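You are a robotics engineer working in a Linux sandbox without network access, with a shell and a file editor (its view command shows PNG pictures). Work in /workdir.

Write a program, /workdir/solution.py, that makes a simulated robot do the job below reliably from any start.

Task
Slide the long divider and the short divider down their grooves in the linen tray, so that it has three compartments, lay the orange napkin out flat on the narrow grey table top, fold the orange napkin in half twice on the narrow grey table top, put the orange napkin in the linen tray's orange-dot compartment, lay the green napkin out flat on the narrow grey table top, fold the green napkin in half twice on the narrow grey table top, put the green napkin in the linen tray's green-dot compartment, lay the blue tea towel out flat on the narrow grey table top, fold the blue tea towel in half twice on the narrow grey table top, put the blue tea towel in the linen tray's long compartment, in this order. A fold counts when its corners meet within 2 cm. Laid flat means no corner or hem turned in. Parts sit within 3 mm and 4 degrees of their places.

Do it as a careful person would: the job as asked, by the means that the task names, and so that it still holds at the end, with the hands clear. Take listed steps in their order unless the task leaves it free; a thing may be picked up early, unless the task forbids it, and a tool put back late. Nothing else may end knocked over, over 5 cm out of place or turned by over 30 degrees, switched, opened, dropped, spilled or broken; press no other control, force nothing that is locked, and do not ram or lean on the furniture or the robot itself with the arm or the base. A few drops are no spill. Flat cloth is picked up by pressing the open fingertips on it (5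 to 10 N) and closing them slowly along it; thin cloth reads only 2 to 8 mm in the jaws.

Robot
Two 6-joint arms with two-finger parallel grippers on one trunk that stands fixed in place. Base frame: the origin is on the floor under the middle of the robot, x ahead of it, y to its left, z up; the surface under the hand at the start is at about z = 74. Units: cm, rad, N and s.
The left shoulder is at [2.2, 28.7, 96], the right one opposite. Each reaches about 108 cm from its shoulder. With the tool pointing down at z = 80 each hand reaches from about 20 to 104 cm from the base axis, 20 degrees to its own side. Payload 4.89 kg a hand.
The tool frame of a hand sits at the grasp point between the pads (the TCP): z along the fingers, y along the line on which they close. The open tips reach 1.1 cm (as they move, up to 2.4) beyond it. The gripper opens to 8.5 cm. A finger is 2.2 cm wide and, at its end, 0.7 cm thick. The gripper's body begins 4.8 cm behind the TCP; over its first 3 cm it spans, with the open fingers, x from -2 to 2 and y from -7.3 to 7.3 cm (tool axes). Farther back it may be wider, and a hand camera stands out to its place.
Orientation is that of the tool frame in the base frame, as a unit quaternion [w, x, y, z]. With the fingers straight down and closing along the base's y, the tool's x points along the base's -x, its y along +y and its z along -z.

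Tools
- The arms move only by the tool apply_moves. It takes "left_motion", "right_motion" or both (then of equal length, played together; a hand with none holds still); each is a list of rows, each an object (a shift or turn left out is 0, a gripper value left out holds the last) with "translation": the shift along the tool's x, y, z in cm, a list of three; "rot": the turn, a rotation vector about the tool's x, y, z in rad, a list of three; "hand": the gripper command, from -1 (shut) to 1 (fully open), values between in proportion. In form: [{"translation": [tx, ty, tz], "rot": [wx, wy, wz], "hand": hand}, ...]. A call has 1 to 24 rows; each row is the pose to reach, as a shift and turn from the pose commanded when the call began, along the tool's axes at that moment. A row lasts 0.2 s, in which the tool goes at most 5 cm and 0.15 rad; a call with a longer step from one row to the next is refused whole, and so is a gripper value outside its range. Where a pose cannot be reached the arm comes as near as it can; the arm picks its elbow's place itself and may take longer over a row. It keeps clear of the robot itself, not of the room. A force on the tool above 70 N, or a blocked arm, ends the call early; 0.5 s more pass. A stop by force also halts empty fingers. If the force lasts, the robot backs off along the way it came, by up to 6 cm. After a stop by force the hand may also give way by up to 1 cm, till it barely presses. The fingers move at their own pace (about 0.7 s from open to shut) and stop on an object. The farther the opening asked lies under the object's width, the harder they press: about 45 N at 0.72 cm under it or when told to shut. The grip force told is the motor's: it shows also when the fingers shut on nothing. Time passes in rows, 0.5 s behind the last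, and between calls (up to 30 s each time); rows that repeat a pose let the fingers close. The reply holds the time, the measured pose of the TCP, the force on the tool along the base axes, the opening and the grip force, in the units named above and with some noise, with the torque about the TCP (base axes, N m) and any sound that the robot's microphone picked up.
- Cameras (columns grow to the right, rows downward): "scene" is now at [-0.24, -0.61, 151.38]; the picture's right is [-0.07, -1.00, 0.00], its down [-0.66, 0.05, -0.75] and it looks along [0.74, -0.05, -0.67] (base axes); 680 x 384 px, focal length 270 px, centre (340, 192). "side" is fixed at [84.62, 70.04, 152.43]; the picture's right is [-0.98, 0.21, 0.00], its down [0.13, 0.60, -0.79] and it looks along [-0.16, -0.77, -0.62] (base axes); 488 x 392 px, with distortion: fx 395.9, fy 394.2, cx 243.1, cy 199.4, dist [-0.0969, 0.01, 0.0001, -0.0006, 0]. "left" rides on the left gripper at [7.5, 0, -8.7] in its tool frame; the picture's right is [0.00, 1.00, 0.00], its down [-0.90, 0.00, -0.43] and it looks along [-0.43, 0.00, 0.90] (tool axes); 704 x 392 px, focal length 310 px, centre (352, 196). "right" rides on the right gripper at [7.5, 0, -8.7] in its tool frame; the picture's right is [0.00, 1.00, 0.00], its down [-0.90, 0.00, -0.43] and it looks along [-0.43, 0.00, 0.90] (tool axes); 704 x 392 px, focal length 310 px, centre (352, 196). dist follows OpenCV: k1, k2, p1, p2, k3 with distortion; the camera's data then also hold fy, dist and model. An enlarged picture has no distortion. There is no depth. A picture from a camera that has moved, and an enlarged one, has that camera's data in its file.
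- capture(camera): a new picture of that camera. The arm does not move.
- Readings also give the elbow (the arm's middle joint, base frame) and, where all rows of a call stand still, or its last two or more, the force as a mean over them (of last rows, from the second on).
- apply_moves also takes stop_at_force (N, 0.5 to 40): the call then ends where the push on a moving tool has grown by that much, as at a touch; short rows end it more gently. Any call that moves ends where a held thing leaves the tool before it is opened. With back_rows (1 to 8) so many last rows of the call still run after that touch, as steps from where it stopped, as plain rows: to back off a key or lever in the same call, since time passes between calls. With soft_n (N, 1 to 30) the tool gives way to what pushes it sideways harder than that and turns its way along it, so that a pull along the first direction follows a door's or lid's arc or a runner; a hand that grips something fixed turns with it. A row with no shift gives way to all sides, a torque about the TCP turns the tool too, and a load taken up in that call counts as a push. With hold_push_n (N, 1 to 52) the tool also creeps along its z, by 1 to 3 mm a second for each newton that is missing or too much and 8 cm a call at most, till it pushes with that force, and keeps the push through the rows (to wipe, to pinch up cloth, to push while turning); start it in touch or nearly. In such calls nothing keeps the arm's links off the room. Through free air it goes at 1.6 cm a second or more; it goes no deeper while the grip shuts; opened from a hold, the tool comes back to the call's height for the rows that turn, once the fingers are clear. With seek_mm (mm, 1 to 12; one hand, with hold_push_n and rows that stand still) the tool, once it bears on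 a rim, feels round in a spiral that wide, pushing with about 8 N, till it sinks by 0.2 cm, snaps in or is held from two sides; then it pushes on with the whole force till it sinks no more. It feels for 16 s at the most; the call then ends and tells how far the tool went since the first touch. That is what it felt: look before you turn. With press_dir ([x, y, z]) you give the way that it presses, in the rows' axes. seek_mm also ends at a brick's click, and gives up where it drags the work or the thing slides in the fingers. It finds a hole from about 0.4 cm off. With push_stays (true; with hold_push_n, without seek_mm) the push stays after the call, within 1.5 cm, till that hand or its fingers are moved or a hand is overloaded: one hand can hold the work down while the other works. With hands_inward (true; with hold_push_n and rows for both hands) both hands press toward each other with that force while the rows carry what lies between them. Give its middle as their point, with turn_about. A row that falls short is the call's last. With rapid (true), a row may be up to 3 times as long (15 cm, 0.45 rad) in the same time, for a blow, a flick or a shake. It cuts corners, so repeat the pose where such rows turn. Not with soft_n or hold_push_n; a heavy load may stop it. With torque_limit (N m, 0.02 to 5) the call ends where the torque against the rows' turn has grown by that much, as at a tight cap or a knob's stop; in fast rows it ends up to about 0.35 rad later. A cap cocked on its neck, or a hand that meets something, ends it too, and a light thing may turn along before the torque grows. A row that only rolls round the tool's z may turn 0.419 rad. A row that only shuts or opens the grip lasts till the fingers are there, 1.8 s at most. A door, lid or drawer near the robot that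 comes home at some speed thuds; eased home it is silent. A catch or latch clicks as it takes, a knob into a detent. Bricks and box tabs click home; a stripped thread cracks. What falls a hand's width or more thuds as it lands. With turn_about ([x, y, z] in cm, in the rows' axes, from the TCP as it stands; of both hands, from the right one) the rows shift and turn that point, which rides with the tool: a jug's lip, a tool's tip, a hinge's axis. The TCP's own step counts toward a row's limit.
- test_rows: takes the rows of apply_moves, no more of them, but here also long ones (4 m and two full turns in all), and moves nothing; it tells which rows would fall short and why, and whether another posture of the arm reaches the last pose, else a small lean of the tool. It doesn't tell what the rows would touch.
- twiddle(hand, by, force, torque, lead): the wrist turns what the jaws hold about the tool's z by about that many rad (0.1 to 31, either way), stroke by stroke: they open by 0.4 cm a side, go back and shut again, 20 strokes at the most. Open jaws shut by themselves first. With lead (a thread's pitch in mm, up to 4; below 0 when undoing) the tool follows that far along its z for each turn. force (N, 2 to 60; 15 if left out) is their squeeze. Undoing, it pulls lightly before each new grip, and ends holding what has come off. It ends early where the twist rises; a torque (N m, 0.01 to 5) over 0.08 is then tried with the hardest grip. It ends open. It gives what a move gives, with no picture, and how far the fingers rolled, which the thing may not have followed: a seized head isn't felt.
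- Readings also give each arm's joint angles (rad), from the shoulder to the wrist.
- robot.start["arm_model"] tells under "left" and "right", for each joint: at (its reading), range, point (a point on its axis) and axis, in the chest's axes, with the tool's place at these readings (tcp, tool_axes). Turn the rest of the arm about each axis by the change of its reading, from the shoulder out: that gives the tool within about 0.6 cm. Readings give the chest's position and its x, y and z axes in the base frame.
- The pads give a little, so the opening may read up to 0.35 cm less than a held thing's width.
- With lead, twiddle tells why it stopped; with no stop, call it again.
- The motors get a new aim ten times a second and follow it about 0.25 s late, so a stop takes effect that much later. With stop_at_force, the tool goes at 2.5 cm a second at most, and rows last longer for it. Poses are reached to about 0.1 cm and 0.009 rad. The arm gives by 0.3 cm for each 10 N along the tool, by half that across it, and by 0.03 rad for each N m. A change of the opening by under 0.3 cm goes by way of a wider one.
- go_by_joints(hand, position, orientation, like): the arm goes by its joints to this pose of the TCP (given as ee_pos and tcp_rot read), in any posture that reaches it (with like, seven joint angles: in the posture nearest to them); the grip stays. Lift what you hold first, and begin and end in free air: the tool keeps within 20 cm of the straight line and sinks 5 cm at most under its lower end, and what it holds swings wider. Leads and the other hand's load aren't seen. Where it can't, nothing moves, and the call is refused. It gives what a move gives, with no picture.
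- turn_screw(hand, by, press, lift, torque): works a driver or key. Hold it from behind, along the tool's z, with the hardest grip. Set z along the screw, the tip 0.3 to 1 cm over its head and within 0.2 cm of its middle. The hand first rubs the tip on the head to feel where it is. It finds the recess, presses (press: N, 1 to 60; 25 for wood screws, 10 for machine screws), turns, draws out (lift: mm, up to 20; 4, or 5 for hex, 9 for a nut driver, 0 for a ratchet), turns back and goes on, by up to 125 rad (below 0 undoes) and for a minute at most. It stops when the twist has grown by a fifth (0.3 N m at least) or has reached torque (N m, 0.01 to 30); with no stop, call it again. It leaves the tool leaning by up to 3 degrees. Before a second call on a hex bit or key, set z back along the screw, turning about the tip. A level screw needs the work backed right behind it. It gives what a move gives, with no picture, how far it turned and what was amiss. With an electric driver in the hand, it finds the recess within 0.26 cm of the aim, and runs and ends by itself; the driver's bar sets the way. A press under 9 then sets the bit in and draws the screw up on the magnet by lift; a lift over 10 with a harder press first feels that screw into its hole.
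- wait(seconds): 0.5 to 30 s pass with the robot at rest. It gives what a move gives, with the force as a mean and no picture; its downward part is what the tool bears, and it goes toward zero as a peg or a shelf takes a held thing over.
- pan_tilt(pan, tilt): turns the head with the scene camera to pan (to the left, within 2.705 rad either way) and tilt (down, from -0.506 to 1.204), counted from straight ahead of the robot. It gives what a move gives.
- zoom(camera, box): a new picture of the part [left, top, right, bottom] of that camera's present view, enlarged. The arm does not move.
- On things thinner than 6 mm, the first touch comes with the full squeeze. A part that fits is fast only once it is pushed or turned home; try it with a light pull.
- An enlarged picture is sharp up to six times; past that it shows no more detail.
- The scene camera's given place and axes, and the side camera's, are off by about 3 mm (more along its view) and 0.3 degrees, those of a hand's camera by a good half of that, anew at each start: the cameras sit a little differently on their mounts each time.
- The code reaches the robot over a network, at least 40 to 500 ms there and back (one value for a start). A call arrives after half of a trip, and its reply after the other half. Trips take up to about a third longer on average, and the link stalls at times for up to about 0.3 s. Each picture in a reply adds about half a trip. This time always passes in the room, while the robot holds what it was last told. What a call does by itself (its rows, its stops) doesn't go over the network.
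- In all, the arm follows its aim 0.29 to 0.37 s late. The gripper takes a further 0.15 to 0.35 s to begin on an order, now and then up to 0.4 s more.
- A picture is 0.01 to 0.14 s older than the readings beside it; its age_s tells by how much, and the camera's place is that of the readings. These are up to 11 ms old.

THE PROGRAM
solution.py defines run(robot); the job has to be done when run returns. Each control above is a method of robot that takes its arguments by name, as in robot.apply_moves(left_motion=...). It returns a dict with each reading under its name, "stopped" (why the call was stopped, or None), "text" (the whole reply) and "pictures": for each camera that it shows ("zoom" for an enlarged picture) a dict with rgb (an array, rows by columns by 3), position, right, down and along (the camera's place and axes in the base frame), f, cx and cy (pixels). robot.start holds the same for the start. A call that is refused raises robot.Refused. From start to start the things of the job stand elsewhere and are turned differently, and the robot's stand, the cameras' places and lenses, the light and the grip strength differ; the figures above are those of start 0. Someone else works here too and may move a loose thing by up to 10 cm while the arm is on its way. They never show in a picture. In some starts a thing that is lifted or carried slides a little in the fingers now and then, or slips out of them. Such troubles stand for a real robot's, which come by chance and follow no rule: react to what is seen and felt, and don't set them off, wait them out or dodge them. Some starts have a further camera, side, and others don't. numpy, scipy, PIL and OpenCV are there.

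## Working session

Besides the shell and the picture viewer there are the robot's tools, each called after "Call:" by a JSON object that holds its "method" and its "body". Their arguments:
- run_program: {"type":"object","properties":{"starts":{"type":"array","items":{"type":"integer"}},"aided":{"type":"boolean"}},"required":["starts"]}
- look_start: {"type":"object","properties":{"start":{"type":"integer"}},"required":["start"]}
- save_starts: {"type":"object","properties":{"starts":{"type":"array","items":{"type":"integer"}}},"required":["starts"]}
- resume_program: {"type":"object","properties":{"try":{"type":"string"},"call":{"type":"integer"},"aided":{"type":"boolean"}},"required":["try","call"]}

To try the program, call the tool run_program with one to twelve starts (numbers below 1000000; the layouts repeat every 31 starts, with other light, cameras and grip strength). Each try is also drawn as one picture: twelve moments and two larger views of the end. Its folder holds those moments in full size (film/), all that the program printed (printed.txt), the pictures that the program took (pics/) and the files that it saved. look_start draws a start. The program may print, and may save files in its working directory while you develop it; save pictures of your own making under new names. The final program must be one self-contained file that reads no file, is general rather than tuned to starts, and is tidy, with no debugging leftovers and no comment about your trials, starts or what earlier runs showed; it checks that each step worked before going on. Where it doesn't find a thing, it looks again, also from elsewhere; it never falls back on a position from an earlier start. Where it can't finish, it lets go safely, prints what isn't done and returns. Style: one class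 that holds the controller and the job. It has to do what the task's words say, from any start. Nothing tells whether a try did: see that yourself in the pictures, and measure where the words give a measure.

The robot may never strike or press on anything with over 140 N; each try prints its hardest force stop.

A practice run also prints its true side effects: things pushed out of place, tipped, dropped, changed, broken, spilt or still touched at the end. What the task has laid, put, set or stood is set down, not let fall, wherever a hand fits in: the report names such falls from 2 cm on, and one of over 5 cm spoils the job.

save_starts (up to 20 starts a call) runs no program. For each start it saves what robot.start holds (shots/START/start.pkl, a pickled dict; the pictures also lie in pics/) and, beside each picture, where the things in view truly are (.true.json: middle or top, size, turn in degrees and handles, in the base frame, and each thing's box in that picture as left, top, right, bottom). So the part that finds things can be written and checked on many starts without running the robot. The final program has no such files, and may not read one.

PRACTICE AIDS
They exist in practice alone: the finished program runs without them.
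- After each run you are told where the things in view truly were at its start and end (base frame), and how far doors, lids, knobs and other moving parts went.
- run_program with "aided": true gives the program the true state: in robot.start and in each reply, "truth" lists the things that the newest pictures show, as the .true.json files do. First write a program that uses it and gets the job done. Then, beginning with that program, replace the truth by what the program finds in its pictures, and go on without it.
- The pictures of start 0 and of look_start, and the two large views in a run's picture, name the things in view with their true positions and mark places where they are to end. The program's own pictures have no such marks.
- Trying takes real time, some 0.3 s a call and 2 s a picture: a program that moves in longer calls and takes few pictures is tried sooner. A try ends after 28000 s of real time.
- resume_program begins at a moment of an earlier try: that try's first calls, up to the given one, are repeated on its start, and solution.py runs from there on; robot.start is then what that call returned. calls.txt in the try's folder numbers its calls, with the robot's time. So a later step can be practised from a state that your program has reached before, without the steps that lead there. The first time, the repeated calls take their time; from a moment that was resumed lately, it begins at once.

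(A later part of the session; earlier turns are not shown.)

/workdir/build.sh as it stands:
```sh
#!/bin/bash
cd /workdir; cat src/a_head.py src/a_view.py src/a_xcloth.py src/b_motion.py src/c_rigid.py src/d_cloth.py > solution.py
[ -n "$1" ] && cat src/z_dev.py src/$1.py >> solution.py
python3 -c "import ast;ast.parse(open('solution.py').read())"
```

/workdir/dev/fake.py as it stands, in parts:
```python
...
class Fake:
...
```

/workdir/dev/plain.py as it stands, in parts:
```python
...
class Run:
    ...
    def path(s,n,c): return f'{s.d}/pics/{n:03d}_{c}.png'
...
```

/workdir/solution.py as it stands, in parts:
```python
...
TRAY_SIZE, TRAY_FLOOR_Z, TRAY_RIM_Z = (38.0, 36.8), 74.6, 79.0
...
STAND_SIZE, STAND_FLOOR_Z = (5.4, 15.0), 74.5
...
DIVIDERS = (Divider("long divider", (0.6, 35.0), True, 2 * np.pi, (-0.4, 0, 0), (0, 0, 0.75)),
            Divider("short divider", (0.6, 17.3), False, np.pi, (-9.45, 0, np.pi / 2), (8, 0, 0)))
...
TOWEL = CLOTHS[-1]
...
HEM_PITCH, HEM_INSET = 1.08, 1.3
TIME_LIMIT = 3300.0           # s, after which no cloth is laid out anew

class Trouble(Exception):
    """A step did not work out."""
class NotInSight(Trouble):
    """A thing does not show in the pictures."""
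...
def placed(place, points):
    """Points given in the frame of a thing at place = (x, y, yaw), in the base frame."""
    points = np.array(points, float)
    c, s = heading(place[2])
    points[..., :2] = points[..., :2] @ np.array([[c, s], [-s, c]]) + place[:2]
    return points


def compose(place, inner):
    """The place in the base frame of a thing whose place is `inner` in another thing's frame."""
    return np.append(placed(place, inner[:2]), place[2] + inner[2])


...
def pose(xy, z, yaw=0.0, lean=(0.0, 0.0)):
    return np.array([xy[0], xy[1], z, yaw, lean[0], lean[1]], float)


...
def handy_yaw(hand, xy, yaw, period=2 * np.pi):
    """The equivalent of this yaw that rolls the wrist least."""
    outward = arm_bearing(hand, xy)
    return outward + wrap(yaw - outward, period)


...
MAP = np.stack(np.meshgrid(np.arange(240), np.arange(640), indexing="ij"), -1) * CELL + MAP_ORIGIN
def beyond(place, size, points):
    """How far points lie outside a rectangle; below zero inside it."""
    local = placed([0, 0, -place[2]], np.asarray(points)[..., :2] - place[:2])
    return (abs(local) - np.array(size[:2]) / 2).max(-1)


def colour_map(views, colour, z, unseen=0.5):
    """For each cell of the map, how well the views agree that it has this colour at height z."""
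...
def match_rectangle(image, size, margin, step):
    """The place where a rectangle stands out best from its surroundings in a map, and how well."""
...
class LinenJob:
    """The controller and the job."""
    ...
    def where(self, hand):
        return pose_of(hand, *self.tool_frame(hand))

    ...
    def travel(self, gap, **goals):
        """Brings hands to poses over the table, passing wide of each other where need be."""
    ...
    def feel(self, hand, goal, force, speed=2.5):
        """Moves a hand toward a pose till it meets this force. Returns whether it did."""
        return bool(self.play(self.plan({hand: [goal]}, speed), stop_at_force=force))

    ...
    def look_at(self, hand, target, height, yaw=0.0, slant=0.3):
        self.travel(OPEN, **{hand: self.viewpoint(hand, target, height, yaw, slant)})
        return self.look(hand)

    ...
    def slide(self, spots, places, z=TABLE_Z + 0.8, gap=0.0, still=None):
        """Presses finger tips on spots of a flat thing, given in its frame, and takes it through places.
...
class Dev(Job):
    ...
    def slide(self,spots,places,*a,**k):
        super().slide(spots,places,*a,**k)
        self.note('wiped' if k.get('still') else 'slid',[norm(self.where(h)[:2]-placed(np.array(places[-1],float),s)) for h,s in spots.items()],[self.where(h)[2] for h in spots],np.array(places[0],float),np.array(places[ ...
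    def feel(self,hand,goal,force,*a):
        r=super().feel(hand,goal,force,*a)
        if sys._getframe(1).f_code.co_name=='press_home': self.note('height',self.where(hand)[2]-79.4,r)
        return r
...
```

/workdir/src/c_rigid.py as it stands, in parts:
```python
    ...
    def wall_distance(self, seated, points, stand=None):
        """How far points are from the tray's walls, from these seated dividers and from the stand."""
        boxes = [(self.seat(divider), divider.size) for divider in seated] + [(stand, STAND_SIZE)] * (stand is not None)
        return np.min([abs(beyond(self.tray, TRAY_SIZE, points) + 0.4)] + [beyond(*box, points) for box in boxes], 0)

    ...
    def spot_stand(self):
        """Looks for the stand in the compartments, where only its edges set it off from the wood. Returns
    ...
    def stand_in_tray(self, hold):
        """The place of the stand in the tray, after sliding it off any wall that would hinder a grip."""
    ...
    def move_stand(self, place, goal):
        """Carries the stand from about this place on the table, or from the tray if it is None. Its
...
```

```bash
cd /workdir; for s in 124 126 128 131 132 133 137 125 144 135 147 138; do echo "== $s"; sed -n '/DROPPED/,$p' runs/038_start$s/log.txt | grep -v "put_away\|return_stand" | head -14 | cut -c1-170; done
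```

```text
== 124
175 167 c106 p18 DROPPED 0.9
180 173 c111 p20 < stand_on_table None
188 180 c114 p21 < spot_stand (0.34 [80.75,-62.0,1.64] [81.0,-62.57] [81.95,-66.06])
188 180 c114 p21 true [80.4,-61.0,75.4,-1.5]
202 193 c118 p21 slid (0.19) (75.06) [81.0,-62.57,0.0] [81.95,-66.06,0.0]
206 198 c120 p22 < spot_stand (0.33 [81.75,-64.5,1.64] [81.84,-65.04] [81.95,-66.06])
206 198 c120 p22 true [81.3,-64.3,75.4,-1.5]
206 198 c120 p22 < stand_in_tray [81.75,-64.5,1.64]
206 198 c120 p22 > carry [81.75,-64.5,1.64] 5.4 4.6 [81.95,-66.06,1.59]
215 205 c123 p22 grip r [77.09,-64.75,74.49,0.07,-0.0,0.0] F [-0.0,0.0,0.0] gap 5.41 gf 24
226 217 c131 p24 < stand_on_table None
229 221 c134 p26 < stand_on_table None
236 228 c137 p27 < spot_stand (0.29 [82.25,-66.25,1.6] [82.49,-66.63] [81.95,-66.06])
236 228 c137 p27 true [81.7,-66.0,75.4,-1.54]
== 126
167 161 c93 p18 DROPPED 0.87
172 167 c98 p20 < stand_on_table None
182 174 c101 p21 < spot_stand (0.33 [81.5,-62.5,1.52] [81.78,-62.68] [82.76,-66.84])
182 174 c101 p21 true [81.2,-60.9,75.4,-1.52]
195 185 c105 p21 slid (0.08) (75.07) [81.78,-62.68,0.0] [82.76,-66.84,0.0]
199 190 c107 p22 < spot_stand (0.33 [82.75,-65.0,1.4] [83.02,-65.47] [82.76,-66.84])
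199 190 c107 p22 true [82.4,-64.6,75.4,-1.71]
199 190 c107 p22 < stand_in_tray [82.75,-65.0,1.4]
199 190 c107 p22 > carry [82.75,-65.0,1.4] 5.4 4.6 [82.76,-66.84,1.57]
208 200 c110 p22 grip r [78.26,-64.14,74.52,-0.17,0.0,0.01] F [-0.0,0.0,2.0] gap 5.4 gf 30
220 214 c118 p24 < stand_on_table None
223 218 c121 p26 < stand_on_table None
231 225 c124 p27 < spot_stand (0.3 [82.75,-67.25,1.64] [83.12,-67.62] [82.76,-66.84])
231 225 c124 p27 true [82.3,-66.8,75.4,-1.54]
== 128
176 173 c101 p18 DROPPED 0.79
182 180 c106 p20 < stand_on_table None
196 194 c113 p23 < spot_stand (0.19 [85.25,-48.0,0.32] [86.33,-51.61] [90.13,-48.1])
196 194 c113 p23 true [79.7,-53.7,80.2,-1.36]
208 206 c117 p23 slid (0.09) (76.7) [86.33,-51.61,0.0] [90.13,-48.1,0.0]
218 219 c123 p26 < spot_stand (0.22 [88.0,-48.75,0.92] [90.45,-50.72] [90.13,-48.1])
218 219 c123 p26 true [86.2,-51.7,78.3,-1.57]
230 231 c127 p26 slid (0.22) (77.29) [90.45,-50.72,0.0] [90.13,-48.1,0.0]
240 243 c133 p29 < spot_stand (0.27 [88.75,-52.75,2.32] [90.33,-50.91] [90.13,-48.1])
240 243 c133 p29 true [86.3,-49.4,78.3,-1.55]
253 253 c137 p29 slid (0.31) (77.29) [90.33,-50.91,0.0] [90.13,-48.1,0.0]
259 261 c142 p31 < stand_on_table None
262 266 c145 p33 < stand_on_table None
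275 279 c152 p36 < spot_stand (0.32 [89.0,-50.0,2.32] [90.07,-48.65] [90.13,-48.1])
== 131
228 238 c113 p21 DROPPED 0.74
234 246 c118 p23 < stand_on_table None
246 257 c123 p25 < spot_stand (0.22 [72.0,-52.25,0.08] [71.73,-53.07] [72.22,-51.06])
246 257 c123 p25 true [76.1,-52.4,78.3,-1.43]
259 267 c127 p25 slid (0.22) (77.34) [71.73,-53.07,0.0] [72.22,-51.06,0.0]
267 275 c131 p27 < spot_stand (0.26 [73.75,-52.75,1.32] [73.56,-52.53] [72.22,-51.06])
267 275 c131 p27 true [75.7,-48.3,78.3,-0.96]
267 275 c131 p27 < stand_in_tray [73.75,-52.75,1.32]
267 275 c131 p27 > carry [73.75,-52.75,1.32] 5.4 4.6 [82.44,-68.89,1.64]
276 283 c134 p27 grip r [69.25,-51.65,74.57,-0.25,0.0,-0.0] F [-1.0,0.0,3.0] gap 0.0 gf 18
283 291 c139 p29 < stand_on_table None
295 301 c144 p31 < spot_stand (0.28 [72.0,-50.0,0.8] [74.0,-52.48] [72.22,-51.06])
295 301 c144 p31 true [76.7,-48.2,78.5,-0.79]
295 301 c144 p31 < stand_in_tray [72.0,-50.0,0.8]
== 132
192 176 c95 p18 DROPPED 0.74
199 183 c100 p20 < stand_on_table None
215 198 c107 p23 < spot_stand (0.17 [84.25,-48.5,0.32] [86.09,-51.11] [90.48,-48.73])
215 198 c107 p23 true [78.3,-53.0,80.2,-1.29]
229 211 c111 p23 slid (0.17) (75.06) [86.09,-51.11,0.0] [90.48,-48.73,0.0]
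237 221 c115 p25 < spot_stand (0.22 [73.75,-49.0,0.76] [75.61,-51.01] [72.59,-48.5])
237 221 c115 p25 true [82.1,-50.8,75.4,-1.36]
237 221 c115 p25 < stand_in_tray [73.75,-49.0,0.76]
237 221 c115 p25 > carry [73.75,-49.0,0.76] 5.4 4.6 [81.29,-67.11,-1.58]
252 229 c119 p25 grip r [70.57,-45.55,74.59,2.33,0.0,0.0] F [-1.0,1.0,3.0] gap 0.02 gf 22
260 238 c124 p27 < stand_on_table None
272 248 c129 p29 < spot_stand (0.22 [73.75,-49.0,0.76] [75.63,-51.01] [72.59,-48.5])
272 248 c129 p29 true [82.1,-50.8,75.4,-1.36]
286 260 c133 p29 slid (0.28) (76.28) [75.63,-51.01,0.0] [72.59,-48.5,0.0]
== 133
175 163 c101 p18 DROPPED 0.56
180 169 c106 p20 < stand_on_table None
193 179 c111 p22 < spot_stand (0.26 [73.0,-46.0,1.12] [75.16,-47.3] [73.61,-46.55])
193 179 c111 p22 true [77.5,-43.1,78.4,-0.86]
193 179 c111 p22 < stand_in_tray [73.0,-46.0,1.12]
193 179 c111 p22 > carry [73.0,-46.0,1.12] 5.4 4.6 [82.55,-65.06,1.57]
202 187 c114 p22 grip r [68.86,-43.99,74.58,-0.45,0.0,0.0] F [-1.0,1.0,4.0] gap 0.0 gf 23
208 196 c119 p24 < stand_on_table None
219 207 c124 p26 < spot_stand (0.26 [72.5,-46.75,1.28] [75.24,-47.46] [73.61,-46.55])
219 207 c124 p26 true [77.5,-43.1,78.4,-0.86]
219 207 c124 p26 < stand_in_tray [72.5,-46.75,1.28]
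219 207 c124 p26 > carry [72.5,-46.75,1.28] 5.4 4.6 [82.55,-65.06,1.57]
228 212 c127 p26 grip r [68.07,-45.64,74.58,-0.29,0.0,-0.0] F [-1.0,1.0,5.0] gap 0.01 gf 23
234 219 c132 p28 < stand_on_table None
== 137
170 169 c95 p18 DROPPED 0.58
176 174 c100 p20 < stand_on_table None
188 184 c105 p22 < spot_stand (0.26 [74.25,-49.0,1.12] [74.95,-49.16] [73.49,-49.56])
188 184 c105 p22 true [78.2,-45.3,78.6,-1.08]
188 184 c105 p22 < stand_in_tray [74.25,-49.0,1.12]
188 184 c105 p22 > carry [74.25,-49.0,1.12] 5.4 4.6 [82.08,-68.23,1.55]
196 191 c108 p22 grip r [69.98,-46.84,74.56,-0.45,0.0,0.0] F [-2.0,1.0,5.0] gap 0.01 gf 20
202 199 c113 p24 < stand_on_table None
213 209 c118 p26 < spot_stand (0.27 [72.75,-48.25,1.12] [75.02,-49.36] [73.49,-49.56])
213 209 c118 p26 true [78.2,-45.5,78.6,-1.05]
213 209 c118 p26 < stand_in_tray [72.75,-48.25,1.12]
213 209 c118 p26 > carry [72.75,-48.25,1.12] 5.4 4.6 [82.08,-68.23,1.55]
221 215 c121 p26 STOP stopped in row 1 (right hand): the force on the tool passed its limit at 70 N (the reading
222 216 c122 p26 grip r [68.7,-46.26,74.63,-0.45,0.0,0.0] F [0.0,0.0,-0.0] gap 0.0 gf 24
== 125
161 160 c97 p18 DROPPED 0.76
168 167 c102 p20 < stand_on_table [78.0,-39.5,1.52]
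175 173 c105 p21 < stand_on_table [78.0,-39.5,1.48]
175 173 c105 p21 > carry [78.0,-39.5,1.48] 5.4 4.6 [82.6,-53.54,1.67]
182 178 c108 p21 grip r [73.66,-39.24,77.01,-0.09,0.01,0.0] F [-0.0,1.0,0.0] gap 0.02 gf 32
188 184 c113 p23 < stand_on_table [78.0,-39.5,1.48]
195 190 c116 p24 < stand_on_table [78.0,-39.5,1.48]
195 190 c116 p24 > carry [78.0,-39.5,1.48] 5.4 4.6 [82.6,-53.54,1.67]
201 195 c119 p24 grip r [73.43,-39.2,76.85,-0.09,0.0,-0.0] F [-0.0,0.0,0.0] gap 0.0 gf 36
207 202 c124 p26 < stand_on_table [78.0,-39.5,1.52]
214 209 c127 p27 < stand_on_table [78.0,-39.5,1.48]
214 209 c127 p27 > carry [78.0,-39.5,1.48] 5.4 4.6 [82.6,-53.54,1.67]
222 215 c130 p27 grip r [73.43,-38.99,74.15,-0.09,0.01,-0.01] F [-0.0,0.0,2.0] gap 5.46 gf 45
234 230 c138 p29 < stand_on_table None
== 144
166 157 c99 p18 DROPPED 0.82
172 164 c104 p20 < stand_on_table None
180 172 c107 p21 < spot_stand (0.29 [80.25,-43.25,1.6] [80.7,-43.86] [81.83,-47.91])
180 172 c107 p21 true [80.0,-41.9,75.4,-1.59]
193 181 c111 p21 slid (0.14) (75.07) [80.7,-43.86,0.0] [81.83,-47.91,0.0]
197 187 c113 p22 < spot_stand (0.33 [81.5,-46.25,1.52] [82.12,-46.76] [81.83,-47.91])
197 187 c113 p22 true [81.3,-45.9,75.4,-1.61]
197 187 c113 p22 < stand_in_tray [81.5,-46.25,1.52]
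197 187 c113 p22 > carry [81.5,-46.25,1.52] 5.4 4.6 [81.83,-47.91,1.56]
206 194 c116 p22 grip r [76.93,-46.07,74.5,-0.05,-0.0,0.01] F [-0.0,1.0,2.0] gap 5.44 gf 29
217 208 c124 p24 < stand_on_table None
220 212 c127 p26 < stand_on_table None
228 220 c130 p27 < spot_stand (0.33 [81.75,-48.0,1.56] [82.38,-48.24] [81.83,-47.91])
228 220 c130 p27 true [81.6,-47.8,75.4,-1.57]
== 135
214 207 c123 p18 DROPPED 0.75
220 214 c128 p20 < stand_on_table None
228 221 c131 p21 < spot_stand (0.28 [95.5,-59.5,2.36] [95.46,-60.11] [92.8,-67.27])
228 221 c131 p21 true [93.3,-56.5,77.6,2.86]
228 221 c131 p21 < stand_in_tray [95.5,-59.5,2.36]
228 221 c131 p21 > carry [95.5,-59.5,2.36] 5.4 4.6 [92.8,-67.27,3.03]
237 227 c134 p21 grip r [92.24,-62.7,76.63,0.8,-0.0,0.01] F [-4.0,1.0,9.0] gap 0.0 gf 22
244 236 c139 p23 < stand_on_table None
252 242 c142 p24 < spot_stand (0.27 [94.5,-59.0,2.36] [94.71,-59.62] [92.8,-67.27])
252 242 c142 p24 true [92.5,-55.8,77.7,2.81]
252 242 c142 p24 < stand_in_tray [94.5,-59.0,2.36]
252 242 c142 p24 > carry [94.5,-59.0,2.36] 5.4 4.6 [92.8,-67.27,3.03]
261 249 c145 p24 grip r [91.38,-62.25,76.62,0.79,0.0,0.01] F [-3.0,1.0,9.0] gap 0.0 gf 23
268 257 c150 p26 < stand_on_table None
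== 147
180 178 c111 p18 DROPPED 0.85
186 185 c116 p20 < stand_on_table None
193 191 c119 p21 < spot_stand (0.34 [73.5,-50.0,3.04] [73.85,-50.52] [73.87,-57.02])
193 191 c119 p21 true [73.2,-49.7,75.4,-0.1]
193 191 c119 p21 < stand_in_tray [73.5,-50.0,3.04]
193 191 c119 p21 > carry [73.5,-50.0,3.04] 5.4 4.6 [73.87,-57.02,3.01]
202 198 c122 p21 grip r [73.07,-54.61,74.34,-1.68,-0.0,-0.0] F [0.0,-0.0,0.0] gap 5.44 gf 26
214 210 c130 p23 < stand_on_table None
216 214 c133 p25 < stand_on_table None
223 222 c136 p26 < spot_stand (0.32 [73.75,-57.0,3.08] [73.86,-57.19] [73.87,-57.02])
223 222 c136 p26 true [73.8,-56.6,75.4,-0.12]
223 222 c136 p26 < stand_in_tray [73.75,-57.0,3.08]
223 222 c136 p26 > carry [73.75,-57.0,3.08] 5.4 4.6 [69.25,-11.25,3.18]
232 229 c139 p26 grip r [73.48,-61.57,74.38,-1.63,0.0,0.0] F [-0.0,-0.0,0.0] gap 5.5 gf 26
== 138
168 166 c101 p18 DROPPED 0.86
174 172 c106 p20 < stand_on_table None
181 178 c109 p21 < spot_stand (0.34 [73.25,-56.0,0.12] [73.29,-56.59] [74.21,-61.03])
181 178 c109 p21 true [73.1,-55.2,75.4,0.14]
181 178 c109 p21 < stand_in_tray [73.25,-56.0,0.12]
181 178 c109 p21 > carry [73.25,-56.0,0.12] 5.4 4.6 [74.21,-61.03,0.1]
190 186 c112 p21 grip r [72.7,-51.47,74.34,-1.45,-0.0,0.0] F [0.0,0.0,0.0] gap 5.39 gf 22
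201 200 c120 p23 < stand_on_table None
204 205 c123 p25 < stand_on_table None
211 211 c126 p26 < spot_stand (0.32 [74.0,-60.5,0.08] [73.98,-60.92] [74.21,-61.03])
211 211 c126 p26 true [74.2,-60.2,75.4,0.1]
211 211 c126 p26 < stand_in_tray [74.0,-60.5,0.08]
211 211 c126 p26 > carry [74.0,-60.5,0.08] 5.4 4.6 [68.0,-19.25,-0.06]
220 218 c129 p26 grip r [73.69,-55.91,74.28,-1.49,0.0,0.0] F [0.0,0.0,0.0] gap 5.42 gf 21
```

```bash
cd /workdir && python3 - <<'E'
import cv2,glob,numpy as np,re
ims=[]
for s in (128,131,132,133,137,135,125,126):
    L=open(f'runs/038_start{s}/log.txt').read().split('\n'); l=[x for x in L if 'DROPPED' in x][0]; p=int(l.split()[3][1:])
    fs=[f for f in sorted(glob.glob(f'runs/038_start{s}/p*_right*.png')) if int(f.split('/')[-1][1:4])>p][:4]
    for f in fs:
        im=cv2.resize(cv2.imread(f),(470,261),interpolation=cv2.INTER_AREA); cv2.putText(im,f'{s} '+f.split('/')[-1][:-4],(2,14),0,0.5,(0,0,255),1); ims.append(im)
cv2.imwrite('/tmp/a.png',np.vstack([np.hstack(ims[i:i+4]) for i in range(0,len(ims),4)]))
E
```

```text
(no output)
```

View /tmp/a.png

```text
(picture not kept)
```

```bash
cd /workdir && sed -n '/def spot_stand/,$p' src/c_rigid.py
```

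```text
    def spot_stand(self):
        """Looks for the stand in the compartments, where only its edges set it off from the wood. Returns
        how well it shows, its place, the middle of what shows of it, and the middle of its compartment."""
        found = []
        for cloth in CLOTHS[::-1]:
            middle = compose(self.tray, cloth.compartment)
            view = self.look_at("right", middle, 32, handy_yaw("right", middle, middle[2], np.pi), 0.2)
            edges = (colour_map([view], "edge", TRAY_FLOOR_Z + 1.2, 0) > 0.6) & (beyond(middle, cloth.room, MAP) < -2.5)
            place, score = match_rectangle(edges.astype(np.float32), STAND_SIZE, 0.4, 0.04)
            if score > (0.04 if cloth is TOWEL else 0.11):
                found.append((score, place, MAP[edges & (beyond(place, STAND_SIZE, MAP) < 0)].mean(0), middle[:2]))
            if score > 0.16:
                break
        if not found:
            raise NotInSight("the stand is not in sight")
        return max(found, key=lambda option: option[0])

    def stand_in_tray(self, hold):
        """The place of the stand in the tray, after sliding it off any wall that would hinder a grip."""
        for count in range(3):
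            score, place, spot, middle = self.spot_stand()
            jaws = placed(place, np.linspace((-1, 0), (1, 0), 25) * (STAND_SIZE[0] / 2 + 2) + (0, hold))
            if self.wall_distance(DIVIDERS, jaws).min() > 1.4 and (count or score > 0.22):
                return place
            self.travel(0, right=pose(spot, TRAY_RIM_Z + 4, 0.4))
            self.feel("right", pose(spot, TRAY_FLOOR_Z, 0.4), 3)
            self.slide({"right": (0, 0)}, [(*spot, 0), (*middle, 0)], self.where("right")[2] + 0.3)
        raise Trouble("the stand does not come free of the tray's walls")

    def move_stand(self, place, goal):
        """Carries the stand from about this place on the table, or from the tray if it is None. Its
        ends look alike, so it is kept within one half circle to come home the same way round."""
        self.step_aside("left")
        hold, self.stand_astray = 4.6, False
        if place is None:
            place = self.stand_in_tray(hold)
        else:
            view = self.look_at("right", place, 30, 0, 0.25)
            place = self.stand_on_table([view])
            if place is None:
                raise NotInSight("the stand is not in sight")
            hold = clearest_offset([view], [cloth.colour for cloth in CLOTHS], place, (10, 4), (hold, -hold, 0))
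        before, after = (wrap(end[2] - self.stand_home[2] + np.pi / 4, np.pi) for end in (place, goal))
        self.stand_astray = True
        self.carry(place, STAND_SIZE[0], hold, np.append(goal[:2], place[2] + after - before), period=2 * np.pi)
        self.stand_astray = False

    def return_stand(self):
        """Puts the stand back where it stood."""
        for _ in range(5):
            place = self.stand_on_table(self.survey())
            if place is not None and norm(place[:2] - self.stand_home[:2]) < 2.5 \
                    and abs(wrap(place[2] - self.stand_home[2], np.pi)) < 0.2:
                return
            with self.forgiving():
                self.move_stand(place, self.stand_home)
        raise Trouble("the stand is not back in its place")
```

```bash
cd /workdir && python3 - <<'E'
import sys; sys.path.insert(0,'dev'); from ed import sub
s=open('src/c_rigid.py').read()
i,j=s.index('    def spot_stand(self):'),s.index('    def move_stand(self')
s=s[:i]+'''    def stand_in_tray(self, hold):
        """The place of the stand in the long compartment, where only its edges set it off from the
        wood. If a wall would hinder a grip `hold` cm from its middle, it is first slid off that wall."""
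        middle = compose(self.tray, TOWEL.compartment)
        for _ in range(3):
            view = self.look_at("right", middle, 32, handy_yaw("right", middle, middle[2], np.pi), 0.2)
            edges = (colour_map([view], "edge", TRAY_FLOOR_Z + 1.2, 0) > 0.6) & (beyond(middle, TOWEL.room, MAP) < -2.5)
            place, score = match_rectangle(edges.astype(np.float32), STAND_SIZE, 0.4, 0.04)
            if score < 0.08:
                raise NotInSight("the stand is not in sight")
            jaws = placed(place, np.linspace((-1, 0), (1, 0), 25) * (STAND_SIZE[0] / 2 + 2) + (0, hold))
            if self.wall_distance(DIVIDERS, jaws).min() > 1.4:
                return place
            spot = MAP[edges & (beyond(place, STAND_SIZE, MAP) < 0)].mean(0)
            self.travel(0, right=pose(spot, TRAY_RIM_Z + 4, 0.4))
            self.feel("right", pose(spot, TRAY_FLOOR_Z, 0.4), 3)
            self.slide({"right": (0, 0)}, [(*spot, 0), (*middle[:2], 0)], self.where("right")[2] + 0.3)
        raise Trouble("the stand does not come free of the tray's walls")

'''+s[j:]
open('src/c_rigid.py','w').write(s)
sub('c_rigid','hold, self.stand_astray = 4.6, False','hold = 4.6')
E
./build.sh; cp solution.py old/solution_final.py; awk 'length>120' solution.py
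timeout 100 python3 - <<'E'
import sys; sys.path.insert(0,'/workdir/dev'); from plain import *
for st,n in (('83',1354),('85',797),('89',720)):
    R=Run('036_start'+st); b=R.b; b.look_at=lambda *a:R.view(n,'right'); print(st,b.stand_in_tray(4.6))
# the slide off a wall, and a stand that is not in the compartment, on saved views
for run,n in (('038_start126',21),('038_start144',21),('038_start131',24)):
    v=view(run,n); b=m.LinenJob(fake.Fake(0)); b.tray=np.array(v.P['tray']); b.look_at=lambda *a:v
    try: print(run,b.stand_in_tray(4.6))
    except m.Trouble as e: print(run,e,b.where('right'))
E
sed -i 's/^TIME_LIMIT = 3300.0/TIME_LIMIT = 1900.0/' solution.py; diff solution.py old/solution_final.py; grep -c "class Dev\|class Edge" solution.py
```

```text
83 [ 92.25 -59.75   0.12]
85 [ 73.75 -57.5    3.04]
89 [ 85.75 -68.25   1.56]
038_start126 the stand does not come free of the tray's walls [ 82.76 -66.84  74.9    0.4    0.    -0.  ]
038_start144 the stand does not come free of the tray's walls [ 81.83 -47.91  74.9    0.4    0.    -0.  ]
038_start131 the stand does not come free of the tray's walls [ 82.44 -68.89  74.9    0.4    0.    -0.  ]
56c56
< TIME_LIMIT = 1900.0           # s, after which no cloth is laid out anew
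---
> TIME_LIMIT = 3300.0           # s, after which no cloth is laid out anew
0
```

```bash
cd /workdir; ls; diff solution.py old/solution_final.py; grep -n "0.08" solution.py; wc -l solution.py
```

```text
build.sh
dev
old
pics
runs
shots
solution.py
src
start0
56c56
< TIME_LIMIT = 1900.0           # s, after which no cloth is laid out anew
---
> TIME_LIMIT = 3300.0           # s, after which no cloth is laid out anew
267:        self.darkest = 0.08                             # darker pixels have no colour
1229:            if norm(error[:2]) + lever * abs(error[3]) < 0.08:
1340:            if score < 0.08:
1848 solution.py
```

```bash
cd /workdir; sed -n 1315,1375p solution.py; grep -n "TIME_LIMIT" solution.py; ls runs | tail -45; for d in runs/036*; do echo -n "$d "; tail -1 $d/calls.txt | cut -c1-80; done
```

```text
                if self.press_home(divider):
                    return
            elif heap:
                self.move_back("right", heap)
            else:
                self.recover(divider, seated, place, views)
        raise Trouble(f"the {divider.name} does not sit in its grooves")

    # ------------------------------------------------------------ the stand

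    def stand_on_table(self, views, least=0.55):
        """The place of the dividers' stand if at least so much of it shows on the open table, else None."""
        region = ((beyond(self.tray, TRAY_SIZE, MAP) > 2) & (MAP[..., 0] < TABLE_BACK - 2)
                  & (MAP[..., 1] > self.tray[1]) & (MAP[..., 1] < self.table_left))
        place, score = match_rectangle(colour_map(views, "wood", TABLE_Z + 0.9, 0) * region, STAND_SIZE, 0.4, 0.04)
        return place if score > least else None

    def stand_in_tray(self, hold):
        """The place of the stand in the long compartment, where only its edges set it off from the
        wood. If a wall would hinder a grip `hold` cm from its middle, it is first slid off that wall."""
        middle = compose(self.tray, TOWEL.compartment)
        for _ in range(3):
            view = self.look_at("right", middle, 32, handy_yaw("right", middle, middle[2], np.pi), 0.2)
            edges = (colour_map([view], "edge", TRAY_FLOOR_Z + 1.2, 0) > 0.6) & (beyond(middle, TOWEL.room, MAP) < -2.5)
            place, score = match_rectangle(edges.astype(np.float32), STAND_SIZE, 0.4, 0.04)
            if score < 0.08:
                raise NotInSight("the stand is not in sight")
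            jaws = placed(place, np.linspace((-1, 0), (1, 0), 25) * (STAND_SIZE[0] / 2 + 2) + (0, hold))
            if self.wall_distance(DIVIDERS, jaws).min() > 1.4:
                return place
            spot = MAP[edges & (beyond(place, STAND_SIZE, MAP) < 0)].mean(0)
            self.travel(0, right=pose(spot, TRAY_RIM_Z + 4, 0.4))
            self.feel("right", pose(spot, TRAY_FLOOR_Z, 0.4), 3)
            self.slide({"right": (0, 0)}, [(*spot, 0), (*middle[:2], 0)], self.where("right")[2] + 0.3)
        raise Trouble("the stand does not come free of the tray's walls")

    def move_stand(self, place, goal):
        """Carries the stand from about this place on the table, or from the tray if it is None. Its
        ends look alike, so it is kept within one half circle to come home the same way round."""
        self.step_aside("left")
        hold = 4.6
        if place is None:
            place = self.stand_in_tray(hold)
        else:
            view = self.look_at("right", place, 30, 0, 0.25)
            place = self.stand_on_table([view])
            if place is None:
                raise NotInSight("the stand is not in sight")
            hold = clearest_offset([view], [cloth.colour for cloth in CLOTHS], place, (10, 4), (hold, -hold, 0))
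        before, after = (wrap(end[2] - self.stand_home[2] + np.pi / 4, np.pi) for end in (place, goal))
        self.stand_astray = True
        self.carry(place, STAND_SIZE[0], hold, np.append(goal[:2], place[2] + after - before), period=2 * np.pi)
        self.stand_astray = False

    def return_stand(self):
        """Puts the stand back where it stood."""
        for _ in range(5):
            place = self.stand_on_table(self.survey())
            if place is not None and norm(place[:2] - self.stand_home[:2]) < 2.5 \
                    and abs(wrap(place[2] - self.stand_home[2], np.pi)) < 0.2:
                return
56:TIME_LIMIT = 1900.0           # s, after which no cloth is laid out anew
781:        for _ in range(8 if self.readings["clock"] < TIME_LIMIT else 2):
1635:            if self.readings["clock"] > TIME_LIMIT:
033_start66
033_start67
033_start68
033_start69
034_start70
034_start71
034_start72
034_start73
034_start74
034_start75
034_start76
034_start77
034_start78
034_start79
034_start80
034_start81
035_start15
035_start16
035_start22
035_start8
036_start82
036_start83
036_start84
036_start85
036_start86
036_start87
036_start88
036_start89
036_start90
036_start91
036_start92
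036_start99
037_start82
038_start124
038_start125
038_start126
038_start128
038_start131
038_start132
038_start133
038_start135
038_start137
038_start138
038_start144
038_start147
runs/036_start82 250 501.0 s apply_moves
runs/036_start83 1325 3146.9 s apply_moves
runs/036_start84 843 1734.8 s apply_moves
runs/036_start85 791 1680.8 s apply_moves
runs/036_start86 657 1346.0 s apply_moves
runs/036_start87 840 1908.8 s apply_moves
runs/036_start88 838 1931.0 s apply_moves
runs/036_start89 702 1419.5 s apply_moves
runs/036_start90 746 1505.9 s apply_moves
runs/036_start91 639 1398.9 s apply_moves
runs/036_start92 662 1537.0 s apply_moves
runs/036_start99 725 1578.0 s apply_moves
```

```bash
cd /workdir; diff old/solution036.py old/solution_final.py; nproc; uptime
```

```text
760a761
>         self.stand_astray = False                       # whether the stand was taken up and not set down
1090c1091
<     def carry(self, place, width, hold, goal, lowest=TABLE_Z):
---
>     def carry(self, place, width, hold, goal, lowest=TABLE_Z, period=np.pi):
1093c1094
<         first, second = self.carrying_yaws(place, goal, np.pi)
---
>         first, second = self.carrying_yaws(place, goal, period)
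1174a1176,1177
>             if away[0] < min(place[0], TABLE_FRONT + 4):
>                 away = place + (0.7, 10, 0)             # along the table's front, not over it
1176c1179
<         elif (abs(axes[2, 0]) > 0.96 and abs(holds[0]) < 0.1 * divider.size[1]
---
>         elif (abs(axes[2, 0]) > 0.87 and abs(holds[0]) < 0.1 * divider.size[1]
1329,1330c1332,1334
<     def stand_in_tray(self):
<         """The place of the stand in the long compartment, where only its edges set it off from the wood."""
---
>     def stand_in_tray(self, hold):
>         """The place of the stand in the long compartment, where only its edges set it off from the
>         wood. If a wall would hinder a grip `hold` cm from its middle, it is first slid off that wall."""
1332,1334c1336,1349
<         view = self.look_at("right", middle, 32, handy_yaw("right", middle, middle[2], np.pi), 0.2)
<         edges = (colour_map([view], "edge", TRAY_FLOOR_Z + 1.2, 0) > 0.6) & (beyond(middle, TOWEL.room, MAP) < -2.5)
<         return match_rectangle(edges.astype(np.float32), STAND_SIZE, 0.4, 0.04)[0]
---
>         for _ in range(3):
>             view = self.look_at("right", middle, 32, handy_yaw("right", middle, middle[2], np.pi), 0.2)
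>             edges = (colour_map([view], "edge", TRAY_FLOOR_Z + 1.2, 0) > 0.6) & (beyond(middle, TOWEL.room, MAP) < -2.5)
>             place, score = match_rectangle(edges.astype(np.float32), STAND_SIZE, 0.4, 0.04)
>             if score < 0.08:
>                 raise NotInSight("the stand is not in sight")
>             jaws = placed(place, np.linspace((-1, 0), (1, 0), 25) * (STAND_SIZE[0] / 2 + 2) + (0, hold))
>             if self.wall_distance(DIVIDERS, jaws).min() > 1.4:
>                 return place
>             spot = MAP[edges & (beyond(place, STAND_SIZE, MAP) < 0)].mean(0)
>             self.travel(0, right=pose(spot, TRAY_RIM_Z + 4, 0.4))
>             self.feel("right", pose(spot, TRAY_FLOOR_Z, 0.4), 3)
>             self.slide({"right": (0, 0)}, [(*spot, 0), (*middle[:2], 0)], self.where("right")[2] + 0.3)
>         raise Trouble("the stand does not come free of the tray's walls")
1337c1352,1353
<         """Carries the stand from about this place on the table, or from the tray if it is None."""
---
>         """Carries the stand from about this place on the table, or from the tray if it is None. Its
>         ends look alike, so it is kept within one half circle to come home the same way round."""
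1338a1355
>         hold = 4.6
1340,1347c1357,1367
<             self.carry(self.stand_in_tray(), STAND_SIZE[0], 4.6, goal)
<             return
<         view = self.look_at("right", place, 30, 0, 0.25)
<         place = self.stand_on_table([view])
<         if place is None:
<             raise NotInSight("the stand is not in sight")
<         hold = clearest_offset([view], [cloth.colour for cloth in CLOTHS], place, (10, 4), (4.6, -4.6, 0))
<         self.carry(place, STAND_SIZE[0], hold, goal)
---
>             place = self.stand_in_tray(hold)
>         else:
>             view = self.look_at("right", place, 30, 0, 0.25)
>             place = self.stand_on_table([view])
>             if place is None:
>                 raise NotInSight("the stand is not in sight")
>             hold = clearest_offset([view], [cloth.colour for cloth in CLOTHS], place, (10, 4), (hold, -hold, 0))
>         before, after = (wrap(end[2] - self.stand_home[2] + np.pi / 4, np.pi) for end in (place, goal))
>         self.stand_astray = True
>         self.carry(place, STAND_SIZE[0], hold, np.append(goal[:2], place[2] + after - before), period=2 * np.pi)
>         self.stand_astray = False
1774,1775c1794,1795
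<             if stand is not None:
<                 heap = self.touching_cloth(stand, STAND_SIZE, views)
---
>             if stand is not None or self.stand_astray:
>                 heap = stand is not None and self.touching_cloth(stand, STAND_SIZE, views)
2
 03:38:02 up 15:28,  0 users,  load average: 0.12, 0.05, 0.01
```

Call:
{"method": "run_program", "body": {"starts": [100,113,116,120], "aided": false}}

```text
start 100: the program ran to its end; ended at 1472 s after 729 calls; force stops 0; side effects: none; picture: runs/039_start100/film.png
truly, at the start (base frame, cm): linen tray middle [81.9, -59.8, 76.5], turned -86.0 degrees; long divider middle [69.3, -10.2, 76.9], turned -4.0 degrees; short divider middle [73.0, -10.4, 76.9], turned -4.0 degrees; orange napkin middle [80.6, -20.8, 75.9]; narrow grey table top top [83.3, -27.0, 74.0], turned -90.0 degrees; linen tray's orange-dot compartment top [90.1, -49.8, 74.6], turned -86.0 degrees; green napkin middle [74.5, 22.8, 75.8]; linen tray's green-dot compartment top [72.3, -51.0, 74.6], turned -86.0 degrees; blue tea towel middle [88.2, 5.3, 76.0]; linen tray's long compartment top [82.5, -68.9, 74.6], turned -86.0 degrees; divider stand middle [71.3, -10.3, 74.8], turned -4.0 degrees
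truly, at the end (base frame, cm): linen tray middle [81.9, -59.8, 76.5], turned -86.0 degrees; long divider middle [82.0, -59.1, 77.0], turned -86.0 degrees; short divider middle [81.3, -50.4, 77.0], turned -176.0 degrees; orange napkin middle [89.9, -50.1, 74.9]; narrow grey table top top [83.3, -27.0, 74.0], turned -90.0 degrees; linen tray's orange-dot compartment top [90.2, -49.8, 74.6], turned -86.0 degrees; green napkin middle [72.3, -51.2, 74.9]; linen tray's green-dot compartment top [72.3, -51.0, 74.6], turned -86.0 degrees; blue tea towel middle [79.8, -69.2, 75.0]; linen tray's long compartment top [82.5, -68.9, 74.6], turned -86.0 degrees; divider stand middle [70.7, -10.4, 74.8], turned -7.0 degrees
Setback: the green napkin is not in both hands

start 113: the program ran to its end; ended at 1584 s after 741 calls; force stops 0; side effects: none; picture: runs/039_start113/film.png
truly, at the start (base frame, cm): linen tray middle [81.7, -56.9, 76.5], turned 89.0 degrees; long divider middle [65.7, -17.9, 76.9], turned -6.0 degrees; short divider middle [69.4, -18.3, 76.9], turned -6.0 degrees; orange napkin middle [86.1, -21.6, 75.9]; narrow grey table top top [83.3, -27.0, 74.0], turned -90.0 degrees; linen tray's orange-dot compartment top [72.6, -66.3, 74.6], turned 89.0 degrees; green napkin middle [74.5, 22.8, 75.8]; linen tray's green-dot compartment top [90.5, -66.5, 74.6], turned 89.0 degrees; blue tea towel middle [88.2, 5.3, 76.0]; linen tray's long compartment top [81.8, -47.9, 74.6], turned 89.0 degrees; divider stand middle [67.7, -18.1, 74.8], turned -6.0 degrees; door middle [5.0, -97.2, 99.9], turned to 0.0 degrees (shut 0.0, open 100.0)
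truly, at the end (base frame, cm): linen tray middle [81.7, -56.9, 76.5], turned 89.0 degrees; long divider middle [81.7, -57.7, 77.0], turned 89.0 degrees; short divider middle [81.5, -66.5, 77.0], turned 179.0 degrees; orange napkin middle [72.4, -66.4, 74.9]; narrow grey table top top [83.3, -27.0, 74.0], turned -90.0 degrees; linen tray's orange-dot compartment top [72.6, -66.3, 74.6], turned 89.0 degrees; green napkin middle [90.5, -66.4, 74.9]; linen tray's green-dot compartment top [90.5, -66.5, 74.6], turned 89.0 degrees; blue tea towel middle [79.2, -48.1, 75.1]; linen tray's long compartment top [81.8, -47.9, 74.6], turned 89.0 degrees; divider stand middle [67.2, -18.5, 74.8], turned -3.0 degrees
truly, parts that move: door turns from 0 (shut) to 100 (open) degrees: 0 at the start, 0 to 0 on the way, 0 at the end
Setback: the orange napkin is not in both hands
Setback: the green napkin is not in both hands

start 116: the program ran to its end; ended at 1299 s after 651 calls; force stops 0; side effects: none; picture: runs/039_start116/film.png
truly, at the start (base frame, cm): linen tray middle [82.8, -58.3, 76.5], turned 172.0 degrees; long divider middle [67.4, -11.1, 76.9], turned 1.0 degrees; short divider middle [71.1, -11.0, 76.9], turned 1.0 degrees; orange napkin middle [86.5, -19.5, 75.9]; narrow grey table top top [83.3, -27.0, 74.0], turned -90.0 degrees; linen tray's orange-dot compartment top [90.9, -68.4, 74.6], turned 172.0 degrees; green napkin middle [74.5, 22.8, 75.8]; linen tray's green-dot compartment top [93.3, -50.6, 74.6], turned 172.0 degrees; blue tea towel middle [88.2, 5.3, 76.0]; linen tray's long compartment top [73.8, -57.0, 74.6], turned 172.0 degrees; divider stand middle [69.4, -11.1, 74.8], turned 1.0 degrees
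truly, at the end (base frame, cm): linen tray middle [82.8, -58.3, 76.5], turned 172.0 degrees; long divider middle [83.5, -58.3, 77.0], turned 172.0 degrees; short divider middle [92.2, -59.5, 77.0], turned -97.0 degrees; orange napkin middle [90.6, -68.3, 74.9]; narrow grey table top top [83.3, -27.0, 74.0], turned -90.0 degrees; linen tray's orange-dot compartment top [90.9, -68.4, 74.6], turned 172.0 degrees; green napkin middle [93.4, -50.3, 74.9]; linen tray's green-dot compartment top [93.3, -50.6, 74.6], turned 172.0 degrees; blue tea towel middle [74.1, -54.5, 75.1]; linen tray's long compartment top [73.8, -57.0, 74.6], turned 172.0 degrees; divider stand middle [68.7, -10.8, 74.8], turned 4.0 degrees
Setback: the orange napkin is not in both hands
Setback: the green napkin is not in both hands

start 120: the program ran to its end; ended at 1681 s after 724 calls; force stops 0; side effects: none; picture: runs/039_start120/film.png
truly, at the start (base frame, cm): linen tray middle [85.8, -59.2, 76.5], turned -91.0 degrees; long divider middle [66.8, -18.2, 76.9], turned 11.0 degrees; short divider middle [70.4, -17.5, 76.9], turned 11.0 degrees; orange napkin middle [82.9, -29.0, 76.1]; narrow grey table top top [83.3, -27.0, 74.0], turned -90.0 degrees; linen tray's orange-dot compartment top [95.0, -50.0, 74.6], turned -91.0 degrees; green napkin middle [74.5, 22.8, 75.8]; linen tray's green-dot compartment top [77.1, -49.5, 74.6], turned -91.0 degrees; blue tea towel middle [88.2, 5.3, 76.0]; linen tray's long compartment top [85.6, -68.3, 74.6], turned -91.0 degrees; divider stand middle [68.7, -17.8, 74.8], turned 11.0 degrees
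truly, at the end (base frame, cm): linen tray middle [85.8, -59.2, 76.5], turned -91.0 degrees; long divider middle [85.8, -58.5, 77.0], turned -92.0 degrees; short divider middle [86.0, -49.8, 77.0], turned -2.0 degrees; orange napkin middle [95.0, -50.5, 74.9]; narrow grey table top top [83.3, -27.0, 74.0], turned -90.0 degrees; linen tray's orange-dot compartment top [95.0, -50.0, 74.6], turned -91.0 degrees; green napkin middle [76.8, -49.3, 74.9]; linen tray's green-dot compartment top [77.1, -49.5, 74.6], turned -91.0 degrees; blue tea towel middle [82.3, -68.4, 75.0]; linen tray's long compartment top [85.6, -68.3, 74.6], turned -91.0 degrees; divider stand middle [68.9, -18.0, 74.8], turned 12.0 degrees
Setback: the green napkin is not in both hands
```

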